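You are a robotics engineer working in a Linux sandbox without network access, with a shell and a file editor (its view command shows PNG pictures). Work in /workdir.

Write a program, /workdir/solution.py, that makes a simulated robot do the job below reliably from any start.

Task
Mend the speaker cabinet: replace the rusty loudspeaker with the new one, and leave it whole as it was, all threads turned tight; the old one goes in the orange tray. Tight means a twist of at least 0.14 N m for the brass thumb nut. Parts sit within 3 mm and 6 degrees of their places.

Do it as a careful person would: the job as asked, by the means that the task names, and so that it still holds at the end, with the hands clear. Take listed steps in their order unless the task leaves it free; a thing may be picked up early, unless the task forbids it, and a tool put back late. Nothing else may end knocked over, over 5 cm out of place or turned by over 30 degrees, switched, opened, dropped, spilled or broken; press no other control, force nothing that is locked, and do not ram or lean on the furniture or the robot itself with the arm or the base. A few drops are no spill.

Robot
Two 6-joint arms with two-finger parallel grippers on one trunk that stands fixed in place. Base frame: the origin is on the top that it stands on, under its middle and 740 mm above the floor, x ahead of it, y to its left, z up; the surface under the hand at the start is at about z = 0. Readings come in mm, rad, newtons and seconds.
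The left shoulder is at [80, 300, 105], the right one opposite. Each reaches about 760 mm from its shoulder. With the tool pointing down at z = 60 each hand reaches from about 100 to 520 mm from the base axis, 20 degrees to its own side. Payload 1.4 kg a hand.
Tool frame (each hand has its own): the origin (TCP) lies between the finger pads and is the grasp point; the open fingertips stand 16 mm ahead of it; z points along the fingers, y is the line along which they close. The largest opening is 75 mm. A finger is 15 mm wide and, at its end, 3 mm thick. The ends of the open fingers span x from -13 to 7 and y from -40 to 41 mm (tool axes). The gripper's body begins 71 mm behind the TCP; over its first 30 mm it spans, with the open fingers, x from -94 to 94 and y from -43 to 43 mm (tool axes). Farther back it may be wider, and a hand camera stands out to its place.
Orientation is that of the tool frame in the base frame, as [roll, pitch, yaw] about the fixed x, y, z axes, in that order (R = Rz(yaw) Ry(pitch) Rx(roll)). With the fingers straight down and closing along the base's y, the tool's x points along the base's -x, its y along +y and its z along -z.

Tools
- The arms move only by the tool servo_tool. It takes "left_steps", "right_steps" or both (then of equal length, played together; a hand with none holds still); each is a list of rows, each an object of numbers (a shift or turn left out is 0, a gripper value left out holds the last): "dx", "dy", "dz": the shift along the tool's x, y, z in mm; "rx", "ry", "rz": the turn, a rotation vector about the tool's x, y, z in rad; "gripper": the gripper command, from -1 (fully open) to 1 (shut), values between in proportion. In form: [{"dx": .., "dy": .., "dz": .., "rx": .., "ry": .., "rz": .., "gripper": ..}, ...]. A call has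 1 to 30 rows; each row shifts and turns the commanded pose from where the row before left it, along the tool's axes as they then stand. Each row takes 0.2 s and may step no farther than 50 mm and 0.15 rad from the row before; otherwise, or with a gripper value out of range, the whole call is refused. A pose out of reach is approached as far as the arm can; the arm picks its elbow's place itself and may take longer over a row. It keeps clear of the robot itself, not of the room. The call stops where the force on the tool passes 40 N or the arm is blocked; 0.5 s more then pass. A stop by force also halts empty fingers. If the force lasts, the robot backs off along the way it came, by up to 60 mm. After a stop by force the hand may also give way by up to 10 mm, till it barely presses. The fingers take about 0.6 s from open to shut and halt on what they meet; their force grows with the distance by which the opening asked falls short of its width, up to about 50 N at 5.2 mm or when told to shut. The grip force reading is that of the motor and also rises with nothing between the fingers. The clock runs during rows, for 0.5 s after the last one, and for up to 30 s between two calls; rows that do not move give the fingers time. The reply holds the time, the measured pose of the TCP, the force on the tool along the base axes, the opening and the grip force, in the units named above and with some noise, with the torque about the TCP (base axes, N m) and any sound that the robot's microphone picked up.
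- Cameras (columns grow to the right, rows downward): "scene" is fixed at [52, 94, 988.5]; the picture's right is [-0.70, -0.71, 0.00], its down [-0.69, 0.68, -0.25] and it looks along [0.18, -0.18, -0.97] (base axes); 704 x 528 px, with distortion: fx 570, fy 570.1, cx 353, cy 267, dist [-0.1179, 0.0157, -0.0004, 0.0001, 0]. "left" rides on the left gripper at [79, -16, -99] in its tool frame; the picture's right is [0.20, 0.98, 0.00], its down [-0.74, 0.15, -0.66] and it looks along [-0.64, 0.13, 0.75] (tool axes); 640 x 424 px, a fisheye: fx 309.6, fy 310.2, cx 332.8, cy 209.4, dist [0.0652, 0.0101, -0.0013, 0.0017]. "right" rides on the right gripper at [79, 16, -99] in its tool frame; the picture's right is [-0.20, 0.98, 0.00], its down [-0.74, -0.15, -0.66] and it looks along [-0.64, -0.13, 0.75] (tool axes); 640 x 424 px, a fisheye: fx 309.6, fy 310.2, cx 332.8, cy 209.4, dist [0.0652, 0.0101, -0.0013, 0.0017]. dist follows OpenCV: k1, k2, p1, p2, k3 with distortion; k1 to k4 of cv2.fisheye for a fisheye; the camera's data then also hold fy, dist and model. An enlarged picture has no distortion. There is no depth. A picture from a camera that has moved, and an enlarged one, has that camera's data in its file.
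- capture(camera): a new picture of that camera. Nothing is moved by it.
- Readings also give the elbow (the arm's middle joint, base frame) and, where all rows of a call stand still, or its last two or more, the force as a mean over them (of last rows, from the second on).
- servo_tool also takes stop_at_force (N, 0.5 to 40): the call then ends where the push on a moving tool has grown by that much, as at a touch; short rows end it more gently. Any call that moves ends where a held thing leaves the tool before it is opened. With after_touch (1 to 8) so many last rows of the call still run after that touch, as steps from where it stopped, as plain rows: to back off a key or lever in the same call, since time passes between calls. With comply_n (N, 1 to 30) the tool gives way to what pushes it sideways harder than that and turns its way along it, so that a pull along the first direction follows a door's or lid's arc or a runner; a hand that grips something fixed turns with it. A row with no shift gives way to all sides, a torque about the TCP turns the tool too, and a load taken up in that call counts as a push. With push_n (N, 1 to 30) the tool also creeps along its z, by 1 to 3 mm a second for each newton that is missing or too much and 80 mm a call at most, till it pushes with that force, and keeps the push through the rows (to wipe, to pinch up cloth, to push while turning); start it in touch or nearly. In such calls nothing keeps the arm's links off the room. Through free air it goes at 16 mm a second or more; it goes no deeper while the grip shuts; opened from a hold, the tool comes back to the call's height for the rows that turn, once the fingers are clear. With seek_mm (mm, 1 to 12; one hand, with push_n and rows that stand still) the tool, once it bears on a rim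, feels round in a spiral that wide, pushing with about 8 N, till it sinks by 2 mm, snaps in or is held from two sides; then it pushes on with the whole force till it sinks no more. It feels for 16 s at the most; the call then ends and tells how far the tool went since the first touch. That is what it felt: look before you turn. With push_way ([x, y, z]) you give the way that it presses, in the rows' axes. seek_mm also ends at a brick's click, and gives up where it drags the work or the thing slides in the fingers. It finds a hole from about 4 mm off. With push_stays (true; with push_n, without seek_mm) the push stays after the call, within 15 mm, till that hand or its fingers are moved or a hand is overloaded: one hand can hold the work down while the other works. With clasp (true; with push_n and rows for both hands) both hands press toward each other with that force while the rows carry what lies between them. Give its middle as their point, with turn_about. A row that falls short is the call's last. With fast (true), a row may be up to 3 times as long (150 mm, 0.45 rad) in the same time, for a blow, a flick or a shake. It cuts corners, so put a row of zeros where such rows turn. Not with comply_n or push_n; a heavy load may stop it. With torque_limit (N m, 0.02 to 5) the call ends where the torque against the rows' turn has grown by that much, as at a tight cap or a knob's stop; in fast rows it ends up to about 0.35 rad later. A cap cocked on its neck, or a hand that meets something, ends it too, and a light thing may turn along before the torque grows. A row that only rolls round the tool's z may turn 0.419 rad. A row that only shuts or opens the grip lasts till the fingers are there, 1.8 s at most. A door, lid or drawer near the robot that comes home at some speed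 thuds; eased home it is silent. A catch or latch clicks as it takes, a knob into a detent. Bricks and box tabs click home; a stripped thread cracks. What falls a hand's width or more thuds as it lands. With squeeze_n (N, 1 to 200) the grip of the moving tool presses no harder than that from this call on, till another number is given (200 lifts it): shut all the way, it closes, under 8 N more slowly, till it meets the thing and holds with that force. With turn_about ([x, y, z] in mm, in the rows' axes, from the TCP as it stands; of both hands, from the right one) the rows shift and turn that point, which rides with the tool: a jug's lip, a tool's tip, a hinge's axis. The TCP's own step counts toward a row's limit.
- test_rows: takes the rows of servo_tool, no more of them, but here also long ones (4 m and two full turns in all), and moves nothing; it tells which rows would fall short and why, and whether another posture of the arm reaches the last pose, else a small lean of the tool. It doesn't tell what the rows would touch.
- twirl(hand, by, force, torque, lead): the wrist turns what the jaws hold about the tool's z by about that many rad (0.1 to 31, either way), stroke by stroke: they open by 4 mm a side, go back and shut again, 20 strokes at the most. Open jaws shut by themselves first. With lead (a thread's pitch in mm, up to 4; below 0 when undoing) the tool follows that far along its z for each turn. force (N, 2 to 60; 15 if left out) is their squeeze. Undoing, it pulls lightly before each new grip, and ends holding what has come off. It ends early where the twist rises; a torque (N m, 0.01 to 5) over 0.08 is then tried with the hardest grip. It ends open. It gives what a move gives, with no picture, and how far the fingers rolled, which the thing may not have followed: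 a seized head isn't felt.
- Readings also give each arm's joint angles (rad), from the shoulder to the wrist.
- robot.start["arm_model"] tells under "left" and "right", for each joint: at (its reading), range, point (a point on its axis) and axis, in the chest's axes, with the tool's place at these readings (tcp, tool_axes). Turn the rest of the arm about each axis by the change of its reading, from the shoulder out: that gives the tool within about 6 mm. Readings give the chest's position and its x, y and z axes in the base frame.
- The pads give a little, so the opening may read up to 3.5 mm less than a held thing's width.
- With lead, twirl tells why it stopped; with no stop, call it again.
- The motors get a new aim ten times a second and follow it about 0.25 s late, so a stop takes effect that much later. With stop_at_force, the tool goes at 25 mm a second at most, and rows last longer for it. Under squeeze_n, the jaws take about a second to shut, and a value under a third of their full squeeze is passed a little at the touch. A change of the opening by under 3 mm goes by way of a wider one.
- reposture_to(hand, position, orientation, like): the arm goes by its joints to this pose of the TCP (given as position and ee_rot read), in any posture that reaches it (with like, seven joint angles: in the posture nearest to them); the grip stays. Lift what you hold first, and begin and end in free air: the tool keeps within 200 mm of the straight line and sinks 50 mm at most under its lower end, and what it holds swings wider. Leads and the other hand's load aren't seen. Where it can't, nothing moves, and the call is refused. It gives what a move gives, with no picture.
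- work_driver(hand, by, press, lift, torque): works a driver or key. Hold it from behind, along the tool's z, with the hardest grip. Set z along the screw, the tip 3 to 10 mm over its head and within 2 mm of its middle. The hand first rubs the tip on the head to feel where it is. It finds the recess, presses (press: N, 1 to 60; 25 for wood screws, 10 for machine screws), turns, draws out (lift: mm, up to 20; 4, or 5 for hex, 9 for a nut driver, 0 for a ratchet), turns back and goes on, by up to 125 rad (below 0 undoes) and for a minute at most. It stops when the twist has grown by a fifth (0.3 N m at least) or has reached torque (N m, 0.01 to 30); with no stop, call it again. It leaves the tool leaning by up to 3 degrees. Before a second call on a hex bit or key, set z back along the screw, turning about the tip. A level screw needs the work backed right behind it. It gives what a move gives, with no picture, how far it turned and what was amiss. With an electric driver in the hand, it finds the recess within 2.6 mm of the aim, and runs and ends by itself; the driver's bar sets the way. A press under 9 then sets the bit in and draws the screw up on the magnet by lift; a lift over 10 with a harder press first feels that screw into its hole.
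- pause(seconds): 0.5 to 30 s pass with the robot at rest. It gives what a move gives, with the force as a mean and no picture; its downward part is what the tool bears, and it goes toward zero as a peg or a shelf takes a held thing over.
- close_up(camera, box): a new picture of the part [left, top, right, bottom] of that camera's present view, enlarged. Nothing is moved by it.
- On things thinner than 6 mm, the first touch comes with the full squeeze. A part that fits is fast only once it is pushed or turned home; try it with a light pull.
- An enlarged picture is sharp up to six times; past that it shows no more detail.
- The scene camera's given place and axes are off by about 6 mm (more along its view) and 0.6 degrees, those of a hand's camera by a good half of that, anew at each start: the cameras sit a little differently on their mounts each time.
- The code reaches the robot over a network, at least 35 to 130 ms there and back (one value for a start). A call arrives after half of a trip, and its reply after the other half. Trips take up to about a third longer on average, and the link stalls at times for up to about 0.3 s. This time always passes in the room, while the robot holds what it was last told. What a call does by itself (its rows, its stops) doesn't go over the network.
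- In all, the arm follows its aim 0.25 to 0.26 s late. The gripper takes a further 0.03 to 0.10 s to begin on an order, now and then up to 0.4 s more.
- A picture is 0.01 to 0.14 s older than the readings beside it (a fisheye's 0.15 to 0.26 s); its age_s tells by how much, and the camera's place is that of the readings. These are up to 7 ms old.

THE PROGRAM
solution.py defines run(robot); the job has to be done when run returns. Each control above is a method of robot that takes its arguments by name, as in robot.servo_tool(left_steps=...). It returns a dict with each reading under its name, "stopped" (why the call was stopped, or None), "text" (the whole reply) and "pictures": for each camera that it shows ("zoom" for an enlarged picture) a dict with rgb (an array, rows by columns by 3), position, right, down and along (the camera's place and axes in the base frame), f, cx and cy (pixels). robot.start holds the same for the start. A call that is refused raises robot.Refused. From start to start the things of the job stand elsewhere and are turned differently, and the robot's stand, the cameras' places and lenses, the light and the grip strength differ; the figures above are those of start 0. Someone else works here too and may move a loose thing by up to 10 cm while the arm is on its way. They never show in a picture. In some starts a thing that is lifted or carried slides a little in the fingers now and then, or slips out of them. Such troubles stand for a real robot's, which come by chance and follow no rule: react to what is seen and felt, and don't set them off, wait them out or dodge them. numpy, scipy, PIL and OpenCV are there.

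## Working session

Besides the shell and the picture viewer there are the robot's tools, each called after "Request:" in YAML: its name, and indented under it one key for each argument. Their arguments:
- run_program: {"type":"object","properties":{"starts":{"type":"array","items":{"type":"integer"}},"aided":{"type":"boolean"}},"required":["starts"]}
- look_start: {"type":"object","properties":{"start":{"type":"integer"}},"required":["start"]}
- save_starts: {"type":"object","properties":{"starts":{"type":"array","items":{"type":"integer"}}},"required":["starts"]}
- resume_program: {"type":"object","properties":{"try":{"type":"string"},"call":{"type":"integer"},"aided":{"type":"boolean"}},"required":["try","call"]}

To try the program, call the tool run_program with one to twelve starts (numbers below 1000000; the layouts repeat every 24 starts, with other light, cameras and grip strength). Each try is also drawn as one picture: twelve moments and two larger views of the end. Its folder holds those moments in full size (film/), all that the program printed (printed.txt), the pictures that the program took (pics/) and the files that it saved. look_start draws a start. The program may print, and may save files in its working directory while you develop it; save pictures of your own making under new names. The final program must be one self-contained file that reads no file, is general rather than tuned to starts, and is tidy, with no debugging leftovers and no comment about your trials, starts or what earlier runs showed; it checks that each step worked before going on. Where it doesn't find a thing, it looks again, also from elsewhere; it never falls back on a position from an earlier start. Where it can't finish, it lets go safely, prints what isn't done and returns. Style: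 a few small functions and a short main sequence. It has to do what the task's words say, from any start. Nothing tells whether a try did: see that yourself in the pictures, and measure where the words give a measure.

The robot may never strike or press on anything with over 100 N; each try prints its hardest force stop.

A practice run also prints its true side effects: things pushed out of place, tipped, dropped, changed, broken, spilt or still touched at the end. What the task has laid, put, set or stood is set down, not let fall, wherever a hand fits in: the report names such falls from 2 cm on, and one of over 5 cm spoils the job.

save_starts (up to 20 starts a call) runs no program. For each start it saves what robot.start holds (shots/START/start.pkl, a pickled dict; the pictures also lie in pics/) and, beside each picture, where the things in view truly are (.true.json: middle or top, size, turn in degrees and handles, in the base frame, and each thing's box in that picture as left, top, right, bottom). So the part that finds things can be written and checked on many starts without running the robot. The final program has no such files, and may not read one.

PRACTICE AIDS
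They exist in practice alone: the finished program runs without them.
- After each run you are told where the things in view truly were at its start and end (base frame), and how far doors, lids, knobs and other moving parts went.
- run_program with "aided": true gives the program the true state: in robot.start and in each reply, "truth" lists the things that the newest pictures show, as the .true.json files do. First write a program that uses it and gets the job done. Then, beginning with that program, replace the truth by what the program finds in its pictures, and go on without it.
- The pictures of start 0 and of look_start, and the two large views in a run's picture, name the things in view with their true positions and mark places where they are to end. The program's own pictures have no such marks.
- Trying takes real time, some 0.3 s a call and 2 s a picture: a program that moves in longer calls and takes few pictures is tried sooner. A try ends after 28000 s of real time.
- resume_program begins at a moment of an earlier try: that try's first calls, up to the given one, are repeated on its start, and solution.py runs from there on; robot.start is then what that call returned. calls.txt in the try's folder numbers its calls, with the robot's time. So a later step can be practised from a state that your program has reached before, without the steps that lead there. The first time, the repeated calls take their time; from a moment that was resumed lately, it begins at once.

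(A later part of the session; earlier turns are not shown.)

```bash
cd /workdir/dev; wc -l core.py job.py hook.py; cat core.py
```

```text
  484 core.py
  599 job.py
  100 hook.py
 1183 total
"""Swap the loudspeaker of a speaker cabinet with the right arm, guided by its hand camera."""
from dataclasses import dataclass
from typing import Callable

import cv2
import numpy as np
from scipy.ndimage import gaussian_filter1d
from scipy.optimize import least_squares
from scipy.spatial.transform import Rotation

UP = np.array([0.0, 0.0, 1.0])
TIP = 14.5
MOUNT_AXES = [[-0.20265, -0.73818, -0.64344], [0.97925, -0.15268, -0.13326], [0.00013, -0.6571, 0.7538]]
MOUNT_PLACE = [79.0, 16.0, -99.4]
BRIGHT, RED, BRASS, BLUE, EITHER = range(5)
ANY_COLOUR = np.float32([1, 0.6, 0, 0.6])
CELL = 4.0
TABLE = np.moveaxis(np.mgrid[0:560:CELL, -800:240:CELL, 0:1], 0, -1)[:, :, 0]


class Trouble(Exception):
    """The job can't go on."""


class Upset(Trouble):
    """Something slipped, moved or didn't fit: the step has to be begun again."""


# ---------------------------------------------------------------- poses

def pose(place=(0, 0, 0), turn=(0, 0, 0)):
    T = np.eye(4)
    turn = np.asarray(turn, float)
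    T[:3, :3] = cv2.Rodrigues(turn)[0] if turn.ndim == 1 else Rotation.from_matrix(turn).as_matrix()
    T[:3, 3] = place
    return T


def inverse(T):
    out = np.eye(4)
    out[:3, :3] = T[:3, :3].T
    out[:3, 3] = -T[:3, :3].T @ T[:3, 3]
    return out


def apply(T, points):
    return np.asarray(points) @ T[:3, :3].T + T[:3, 3]


def turn_of(T):
    return Rotation.from_matrix(T[:3, :3]).as_rotvec()


def yaw_of(T):
    return np.arctan2(T[1, 0], T[0, 0])


def gap(A, B):
    """Shift and turn, in the outer axes, that take pose A to pose B."""
    return np.r_[B[:3, 3] - A[:3, 3], turn_of(B @ inverse(A))]


def flat(place, yaw=0.0):
    return pose(place, yaw * UP)


def hanging(place, yaw=0.0, lean=0.0):
    """Hand pose with the fingers down; at yaw 0 the camera is on the robot's side."""
    return flat(place, yaw) @ pose(turn=(0, np.pi - lean, 0))


def raised(T, height):
    return pose(height * UP) @ T


def between(A, B, stride):
    """Evenly spaced poses on the straight way from A to B."""
    way = gap(A, B)
    count = int(np.ceil(max(np.linalg.norm(way[:3]) / stride, np.linalg.norm(way[3:]) / 0.135, 1)))
    return [pose(A[:3, 3] + s * way[:3], s * way[3:]) @ pose(turn=A[:3, :3]) for s in np.arange(1, count + 1) / count]


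def wrap(angle, period=2 * np.pi):
    return (angle + period / 2) % period - period / 2


# ---------------------------------------------------------------- outlines
# An outline has one row per sample: point, tangent, and the colour channel that rises to the tangent's left.

def line(a, b, channel, n):
    a, b = np.array(a, float), np.array(b, float)
    share = (np.arange(n)[:, None] + 0.5) / n
    return np.c_[a + (b - a) * share, np.tile((b - a) / np.linalg.norm(b - a), (n, 1)), np.full(n, channel)]


def circle(centre, radius, channel, n, sense=1):
    angle = (np.arange(n) + 0.5) * 2 * np.pi / n
    out = np.c_[np.cos(angle), np.sin(angle), 0 * angle]
    return np.c_[centre + radius * out, sense * np.cross(UP, out), np.full(n, channel)]


def drum(eye, centre, radius, bottom, top, channel, n, sense=1):
    """Silhouette of an upright cylinder."""
    rows = circle((*centre, top), radius, channel, n, sense)
    rows[(rows[:, :2] - centre) @ (eye[:2] - centre) > radius ** 2, 2] = bottom
    return rows


def cabinet_outline(eye):
    parts = [drum(eye, (0, 0), 51.57, 12.1, 16.7, BRIGHT, 72, -1)]
    for out, far, half in (((1, 0, 0), 105, 75), ((0, 1, 0), 75, 105), ((-1, 0, 0), 105, 75), ((0, -1, 0), 75, 105)):
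        out = np.array(out, float)
        along, side = np.cross(UP, out), eye @ out

        def rounded(axis, radius):
            sight = np.array([axis - side, 30.64 - eye[2]])
            sight *= radius / np.linalg.norm(sight)
            return (axis - sight[1]) * out + (30.64 + sight[0]) * UP

        if side < far:
            mid = rounded(far - 1.36, 1.36)
            parts.append(line(mid - along * (half - 4), mid + along * (half - 4), RED, half // 2))
        mid = (far - 7.95) * out + 12.1 * UP if side < far - 8 else rounded(far - 6.59, -1.36)
        parts.append(line(mid - along * (half - 16), mid + along * (half - 16), BRIGHT, half // 4))
    label = [(-90, -63.55, 12.1), (-20, -63.55, 12.1), (-20, -54.5, 12.1), (-90, -54.5, 12.1)]
    parts += [line(label[i], label[(i + 1) % 4], BRIGHT, (14, 3)[i % 2]) for i in range(4) if i or eye[1] > -75]
    return np.vstack(parts)


def nut_outline(eye):
    top = circle((0, 0, 13), 10.87, EITHER, 48)
    return np.vstack([drum(eye, (0, 0), 10.87, 3.75, 13, BRASS, 96), top[top[:, :2] @ eye[:2] > 350], circle((0, 0, 13), 2.8, EITHER, 24)])


def bar_outline(eye):
    parts = [circle((x, 0, 9), 4, EITHER, 24) for x in (-60, 60)]
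    corners = np.array([(-68, -10), (68, -10), (71, -7), (71, 7), (68, 10), (-68, 10), (-71, 7), (-71, -7)])
    for a, b, n in zip(corners, np.roll(corners, -1, 0), (30, 3, 12, 3) * 2):
        z = 0 if (eye[:2] - a) @ (b[1] - a[1], a[0] - b[0]) > 0 else 9
        parts.append(line((*a, z), (*b, z), EITHER, n))
    return np.vstack(parts)


def speaker_outline(eye, disc=EITHER):
    flange = np.vstack([drum(eye, (0, 0), 46, 0, 2.5, EITHER, 96), circle((0, 0, 5), 39.6, EITHER, 24)])
    passing = flange[:, :2] + (eye[:2] - flange[:, :2]) * 36 / max(eye[2], 60)
    magnet = np.vstack([circle((0, 0, z), 21.7, EITHER, 40) for z in (33.2, 36.3)])
    facing = magnet[:, :2] @ eye[:2] > 1000
    return np.vstack([circle((0, 0, 38), 17, disc, 48), magnet[facing == (magnet[:, 2] < 35)], flange[np.hypot(*passing.T) > 24]])


def new_speaker_outline(eye):
    return speaker_outline(eye, BLUE)


def tray_outline(eye):
    parts = []
    for out, far, half in (((1, 0, 0), 64, 70), ((0, 1, 0), 80, 54), ((-1, 0, 0), 64, 70), ((0, -1, 0), 80, 54)):
        out = np.array(out, float)
        mid = far * out + 24 * UP if eye @ out < far + 0.15 * eye[2] else (far - 4) * out
        parts.append(line(mid - np.cross(UP, out) * half, mid + np.cross(UP, out) * half, RED, half // 2))
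    return np.vstack(parts)


def finger_outline(eye):
    edges = [((5.35, -37.5, 14.5), (-3.85, -37.5, 14.5)), ((-5.68, -37.52, 14.02), (-24.35, -38.19, -4.59)),
             ((7.11, -43.34, -7.65), (5.68, -41.05, 13.93)), ((7.98, -46.41, -20.9), (7.74, -45.21, -17.27)),
             ((-3.19, 37.5, 14.32), (5.59, 37.5, 14.48)), ((-25.36, 38.25, -6.11), (-5.32, 37.52, 14.12)),
             ((5.7, 41.05, 13.64), (7.28, 44.25, -10.18)), ((7.56, 45.01, -14.53), (7.83, 46.42, -18.56))]
    return np.vstack([line(a, b, BRIGHT, 14) for a, b in edges])


def hand_hulls(opening):
    """Convex pieces, in the hand's frame, that cover the fingers and the gripper's body."""
    hulls = [[(x, y, -60) for x in (14, -95) for y in np.linspace(-70, 70, 8)]]
    for side in (-1, 1):
        tip = [(x, y, TIP + 1) for x in (6.5, -5) for y in (-0.6, 4.4)]
        waist = [(x, y, -12) for x in (8.5, -31) for y in (-0.6, 8)]
        root = [(x, y, -60) for x in (12, -60) for y in (-0.6, 30)]
        hulls += [[(x, side * (y + opening / 2), z) for x, y, z in part] for part in (tip + waist, waist + root)]
    return hulls


# ---------------------------------------------------------------- pictures

def project(pic, points):
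    x, y, z = np.moveaxis(points, -1, 0)
    if pic.get("model") == "fisheye":
        r = np.hypot(x, y) + 1e-9
        angle = np.arctan2(r, z)
        scale = angle * np.polyval([*pic["dist"][::-1], 1], angle ** 2) / r
    else:
        scale = 1 / np.maximum(z, 1.0)
        if "dist" in pic:
            k = pic["dist"]
            scale = scale * np.polyval([k[4], k[1], k[0], 1], np.minimum((x * x + y * y) * scale ** 2, 1.0))
    return np.stack([pic["cx"] + pic["f"] * x * scale, pic["cy"] + pic.get("fy", pic["f"]) * y * scale], -1)


def sample(image, pixels):
    pixels = pixels.astype(np.float32)
    return cv2.remap(image, pixels[..., 0], pixels[..., 1], cv2.INTER_LINEAR)


class View:
    """A picture, its camera's pose, and a mask of what isn't hidden."""

    def __init__(self, pic, camera):
        self.pic, self.camera = pic, camera
        red, green, blue = np.moveaxis(pic["rgb"].astype(np.float32), -1, 0)
        brass = 150 * (red + green - 2 * blue) / (red + green + 16)
        self.channels = np.dstack([(red + green + blue) / 3, 2 * (red - green), brass, blue - red])
        self.clear = np.zeros(red.shape, np.uint8)
        self.clear[4:-4, 4:-4] = 1

    def pixels(self, points, frame=np.eye(4)):
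        return project(self.pic, apply(inverse(self.camera) @ frame, points))

    def hide(self, frame, hulls):
        for hull in hulls:
            corners = np.clip(self.pixels(np.array(hull, float), frame), -5000, 5000)
            cv2.fillConvexPoly(self.clear, cv2.convexHull(np.int32(corners)), 0)
        return self

    def edges(self, frame, outline, reach):
        """For each sample: the best edge within `reach` pixels, its normal, its weight, and whether it is in view."""
        at = self.pixels(outline[:, :3], frame)
        along = self.pixels(outline[:, :3] + 0.1 * outline[:, 3:6], frame) - at
        along /= np.linalg.norm(along, axis=1, keepdims=True) + 1e-12
        normal = along[:, ::-1] * (1, -1)
        step = 1.0 if reach > 5 else 0.5
        offsets = np.arange(-reach - 2, reach + 2.1, step)
        grid = at[:, None] + offsets[:, None] * normal[:, None]
        values = sum(sample(self.channels, grid + k * along[:, None]) for k in range(-2, 3)) / 5
        rows, channel = np.arange(len(at)), outline[:, 6:].astype(int)
        slopes = gaussian_filter1d(values, (0.8 if reach < 8 else 1.3) / step, axis=1, order=1) / step
        slope = np.where(channel == EITHER, np.linalg.norm(slopes * ANY_COLOUR, axis=2), slopes[rows, :, channel[:, 0] % EITHER])
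        contrast = slope / np.where(channel == BRASS, 70, gaussian_filter1d(values[..., BRIGHT], 2 / step) + 15)
        peak = (slope >= np.roll(slope, -1, 1)) & (slope > np.roll(slope, 1, 1)) & (abs(offsets) <= reach)
        peak &= sample(self.clear, grid) > 0
        merit = np.where(peak, (np.minimum(contrast, 0.12) + 0.1 * contrast) * np.exp(-0.5 * (offsets / reach) ** 2), -1)
        best = np.clip(merit.argmax(1), 1, len(offsets) - 2)
        a, b, c = (slope[rows, best + k] for k in (-1, 0, 1))
        offset = offsets[best] + step * np.clip(0.5 * (a - c) / np.minimum(a - 2 * b + c, -1e-6), -1, 1)
        shown = sample(self.clear, at[:, None])[:, 0] > 0
        weight = shown * peak[rows, best] * np.clip((contrast[rows, best] - 0.02) / 0.04, 0, 1)
        return at + offset[:, None] * normal, normal, weight, shown

    def candidates(self, outline, centre, span, yaws, cell):
        """Poses within `span` of a place, level with it, whose outlines match the picture best."""
        frames = [flat(centre, yaw) for yaw in yaws]
        shapes = [outline(apply(inverse(frame), self.camera[:3, 3])) for frame in frames]
        n = int(span / cell)
        rim = int(np.hypot(*shapes[0][:, :2].T).max() / cell) + 2
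        ticks = np.arange(-n - rim, n + rim + 1) * cell
        plane = np.dstack([*np.meshgrid(ticks, ticks, indexing="ij"), np.zeros((len(ticks),) * 2)]) + centre
        layers, scores = {}, []

        def layer(level, channel):
            if (level, channel) not in layers:
                at = self.pixels(plane + level * UP)
                image, shown = cv2.GaussianBlur(sample(self.channels, at), (0, 0), 1), cv2.erode(sample(self.clear, at), None)
                scale = 0.06 * (70 if channel == BRASS else image[..., BRIGHT] + 15)
                slopes = np.array(np.gradient(image, axis=(0, 1))) * (shown / scale)[..., None]
                strongest = np.argmax(np.hypot(*slopes) * (ANY_COLOUR if channel == EITHER else np.eye(4)[channel]), -1)
                layers[level, channel] = [*np.take_along_axis(slopes, strongest[None, ..., None], -1)[..., 0], shown]
            return layers[level, channel]

        for frame, shape in zip(frames, shapes):
            shape = shape[::len(shape) // 70 + 1]
            total, count = np.zeros((2, 2 * n + 1, 2 * n + 1), np.float32)
            for point, along, channel in zip(shape[:, :3] @ frame[:3, :3].T, shape[:, 3:6] @ frame[:3, :3].T, shape[:, 6]):
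                (i, j), (tx, ty) = np.int32(np.round(point[:2] / cell)) + rim, map(float, along[:2])
                gx, gy, shown = (part[i:i + 2 * n + 1, j:j + 2 * n + 1] for part in layer(round(point[2] / 2) * 2, int(channel)))
                across = gy * tx - gx * ty
                total += np.clip((abs(across) if channel == EITHER else across) - 1.5 * abs(gx * tx + gy * ty), 0, 1)
                count += shown
            scores.append(total / np.maximum(count, 0.6 * len(shape)))
        best, turn, found = np.max(scores, 0), np.argmax(scores, 0), []
        for _ in range(4):
            i, j = np.unravel_index(best.argmax(), best.shape)
            found.append((flat(plane[i + rim, j + rim], yaws[turn[i, j]]), best[i, j]))
            best[max(i - 5, 0):i + 6, max(j - 5, 0):j + 6] = 0
        return found

    def tints(self):
        """The tint of each cell of TABLE, and which cells are in view."""
        at = self.pixels(TABLE)
        logs = np.log(sample(cv2.GaussianBlur(self.pic["rgb"], (0, 0), 1), at) + np.float32(4))
        return logs[..., 1:2] - logs[..., ::2], (sample(self.clear, at) > 0) & (apply(inverse(self.camera), TABLE)[..., 2] > 0)

    def spoke_turn(self, frame):
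        """How far a speaker's six spokes are turned from its frame's x."""
        ring = circle((0, 0, 12), 33, BRIGHT, 120)[:, :3]
        facing = np.maximum(ring[:, :2] @ apply(inverse(frame), self.camera[:3, 3])[:2], 0)
        light = np.log(sample(self.channels, self.pixels(ring, frame)[None])[0, :, BRIGHT] + 10)
        spoke = facing * (light > np.mean(np.percentile(light[facing > 0], (15, 75))))
        return np.angle(spoke @ (ring[:, 0] + 1j * ring[:, 1]) ** 6) / 6


def fit(views, guess, outline, doubt, reach, axes=np.eye(4)):
    """Fit a thing's outline to the edges in the views. `doubt` is the guess's spread along and about `axes`.

    Returns the pose and the share of the visible outline that lies on an edge."""
    x, prior = np.zeros(6), np.diag(1 / np.square(doubt))

    def placed(x):
        return guess @ axes @ pose(x[:3], x[3:]) @ inverse(axes)

    def misses(x):
        frame = placed(x)
        return np.concatenate([((v.pixels(o[:, :3], frame) - e[0]) * e[1]).sum(1) for v, o, e in zip(views, shapes, found)])

    for span in [s for s in (40, 28, 20, 14, 9, 6, 4, 3, 3) if s <= reach]:
        shapes = [outline(apply(inverse(placed(x)), v.camera[:3, 3])) for v in views]
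        found = [v.edges(placed(x), o, span) for v, o in zip(views, shapes)]
        weight, shown = (np.concatenate([e[k] for e in found]) for k in (2, 3))
        miss = misses(x)
        slope = np.stack([(misses(x + d) - miss) * 1e4 for d in np.eye(6) * 1e-4], 1)
        for tolerance in (0.6, 0.35, 0.25, 0.2):
            w = weight / (1 + (miss / (span * tolerance)) ** 2) ** 2 / (0.3 * span) ** 2
            change = -np.linalg.solve(slope.T @ (slope * w[:, None]) + prior, slope.T @ (w * miss) + prior @ x)
            x, miss = x + change, miss + slope @ change
    return placed(x), (weight * (abs(miss) < 1.2)).sum() / max(shown.sum(), 0.35 * len(shown))


def search(views, guess, outline, doubt, reach, spread):
    """The best fit from a small grid of starting places."""
    starts = [guess @ pose((x, y, 0)) for x in (0, -spread, spread) for y in (0, -spread, spread)]
    return max((fit(views, start, outline, doubt, reach) for start in starts), key=lambda result: result[1])


# ---------------------------------------------------------------- the arm

class Arm:
    """The right arm, moved by where its fingers truly are rather than where they are read."""

    def __init__(self, robot):
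        self.robot, self.reply = robot, robot.start
        model = robot.start["arm_model"]["right"]
        self.used = [i for i, axis in enumerate(model["axis"]) if any(axis)]
        chest = np.array(robot.start["chest position"])
        self.axes = np.array(model["axis"])[self.used]
        self.axes /= np.linalg.norm(self.axes, axis=1, keepdims=True)
        self.pivots = np.array(model["point"])[self.used] + chest
        self.home, self.limits = np.array(model["at"])[self.used], np.array(model["range"])[self.used]
        self.home_tool = pose(model["tcp"] + chest, np.transpose(model["tool_axes"]))
        self.errors = np.zeros(20)
        self.mount = pose(MOUNT_PLACE, MOUNT_AXES)

    def chain(self, joints):
        frames = [np.eye(4)]
        for axis, pivot, angle in zip(self.axes, self.pivots, joints - self.home):
            frames.append(frames[-1] @ pose(pivot, axis * angle) @ pose(-pivot))
        return frames[1:]

    def read_at(self, joints):
        return self.chain(joints)[-1] @ self.home_tool

    def bearing(self, place):
        return np.arctan2(*(place[:2] - self.pivots[0, :2])[::-1])

    def true_at(self, joints, errors=None):
        """The hand's pose with joint offsets, sag, and small errors of base and tool."""
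        e = self.errors if errors is None else errors
        sag = np.r_[0, e[18:20] * (np.sin(joints[1]) - 0.3, np.sin(joints[1] + joints[2]) - 1), 0, 0, 0]
        return pose(e[6:9], e[9:12]) @ self.read_at(joints + e[:6] + sag) @ pose(e[12:15], e[15:18])

    def solve(self, target, model, joints=None):
        """Joint angles at which `model` gives the target, or None."""
        if joints is None:
            bearing = self.bearing(target[:, 3])
            joints = np.array([bearing, 0.3, 1.6, 1.25, 1.57, wrap(bearing + np.pi - yaw_of(target))])
        for _ in range(25):
            here = model(joints)
            miss = gap(here, target)
            if abs(miss * (1, 1, 1, 300, 300, 300)).max() < 0.01:
                return joints
            frames = self.chain(joints)
            axes = np.array([f[:3, :3] @ a for f, a in zip(frames, self.axes)])
            arms = here[:3, 3] - np.array([apply(f, p) for f, p in zip(frames, self.pivots)])
            change = np.linalg.lstsq(np.c_[np.cross(axes, arms), axes].T, miss, rcond=None)[0]
            joints = joints + change / max(1, abs(change).max() / 0.4)
        return None

    def posture(self, target, joints):
        """Joint angles for a pose; where the wrist can't bend far enough, the hand leans outward instead."""
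        bearing = self.bearing(target[:, 3])
        axis = np.array([np.sin(bearing), -np.cos(bearing), 0])
        for lean in np.arange(0, 0.7, 0.012):
            found = self.solve(pose(target[:3, 3], lean * axis) @ pose(turn=target[:3, :3]), self.true_at, joints)
            if found is not None and found[3] < self.limits[3, 1] - 0.015 and found[2] > 0.45:
                return found
        raise Trouble("a pose is out of reach")

    def slack(self, joints):
        return min((joints - self.limits[:, 0]).min(), (self.limits[:, 1] - joints).min())

    def arc(self, start, end, stride=25.0, turn=0.13, lead=1.0):
        """Poses on the way round the arm's base; with `lead` under 1 the hand turns early, over 1 late."""
        def polar(T):
            bearing = self.bearing(T[:, 3])
            tilt = (flat((0, 0, 0), -bearing) @ T @ hanging((0, 0, 0)))[:3, :3]
            return np.r_[bearing, np.hypot(*(T[:2, 3] - self.pivots[0, :2])), T[2, 3], Rotation.from_matrix(tilt).as_euler("ZYX")]

        def along(share):
            state = a + (b - a) * np.repeat([share, share ** lead if lead >= 1 else 1 - (1 - share) ** (1 / lead)], 3)
            tilt = pose((state[1], 0, state[2]), Rotation.from_euler("ZYX", state[3:]).as_matrix())
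            return flat((*self.pivots[0, :2], 0), state[0]) @ tilt @ hanging((0, 0, 0))

        a, b = polar(start), polar(end)
        length = np.linalg.norm((b - a)[:3] * (max(a[1], b[1]), 1, 1))
        angle = abs(b[0] - a[0]) + np.linalg.norm((b - a)[3:]) * max(lead, 1 / lead)
        count = int(max(length / stride, angle / turn)) + 1
        return [along(k / count) for k in range(1, count + 1)]

    def joints(self):
        turn = Rotation.from_euler("xyz", self.reply["right_ee_rot"]).as_matrix()
        coarse = np.array(self.reply["right_joint angles"])[self.used]
        fine = self.solve(pose(self.reply["right_position"], turn), self.read_at, coarse)
        return coarse if fine is None else fine

    def hand(self):
        return self.true_at(self.joints())

    def opening(self):
        return self.reply["right_gripper_width"]

    def push(self):
        return self.reply["right_force"][2]

    def twist(self):
        return self.reply["right_moment"][2]

    def call(self, rows, **options):
        self.reply = self.robot.servo_tool(right_steps=rows, **options)
        return self.reply["stopped"]

    def follow(self, poses, **options):
        """Go through the poses, one a row; returns why the move was stopped, if it was."""
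        joints, rows = self.joints(), []
        last = self.read_at(joints)
        for target in poses:
            joints = self.posture(target, joints)
            step = inverse(last) @ self.read_at(joints)
            rows.append(dict(zip(("dx", "dy", "dz", "rx", "ry", "rz"), map(float, np.r_[step[:3, 3], turn_of(step)]))))
            last = last @ step
        for first in range(0, len(rows), 30):
            if self.call(rows[first:first + 30], **options):
                break
        return self.reply["stopped"]

    def move(self, target, stride=25.0, **options):
        return self.follow(between(self.hand(), target, stride), **options)

    def grip(self, opening, **options):
        self.call([{"gripper": float(np.clip(1 - opening / 37.5, -1, 1))}, {}], **options)

    def picture(self, box=None):
        if box is None:
            return self.robot.capture(camera="right")["pictures"]["right"]
        return self.robot.close_up(camera="right", box=[int(v) for v in box])["pictures"]["zoom"]

    def view(self, pic, joints):
        hand = self.true_at(joints)
        return View(pic, hand @ self.mount).hide(hand, hand_hulls(self.opening()))

    def calibrate(self, sightings, cabinet):
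        """Fit the arm's errors to (joints, hand pose in the cabinet's frame) pairs.

        Returns the cabinet's pose and the largest miss in mm."""
        doubt = np.r_[0.01, 0.015, 0.02, 0.04, 0.04, 0.05, [30] * 3, [0.008] * 3, [1.5] * 3, [0.007] * 3, 0.02, 0.02]

        def misses(x):
            frame = flat((x[20], x[21], 0), x[22])
            seen = [gap(self.true_at(q, x[:20]), frame @ hand) / np.r_[[0.5] * 3, [0.0025] * 3] for q, hand in sightings]
            anchor = gap(self.true_at(self.home, x[:20]), self.home_tool)[:3] / 5
            return np.r_[np.concatenate(seen), x[:20] / doubt, anchor]

        start = np.r_[self.errors, cabinet[:2, 3], yaw_of(cabinet)]
        x = least_squares(misses, start, x_scale=np.r_[doubt, 5, 5, 0.05], loss="soft_l1", f_scale=2, max_nfev=25).x
        self.errors, cabinet = x[:20], flat((x[20], x[21], 0), x[22])
        return cabinet, max(np.linalg.norm(gap(self.true_at(q), cabinet @ hand)[:3]) for q, hand in sightings)
```

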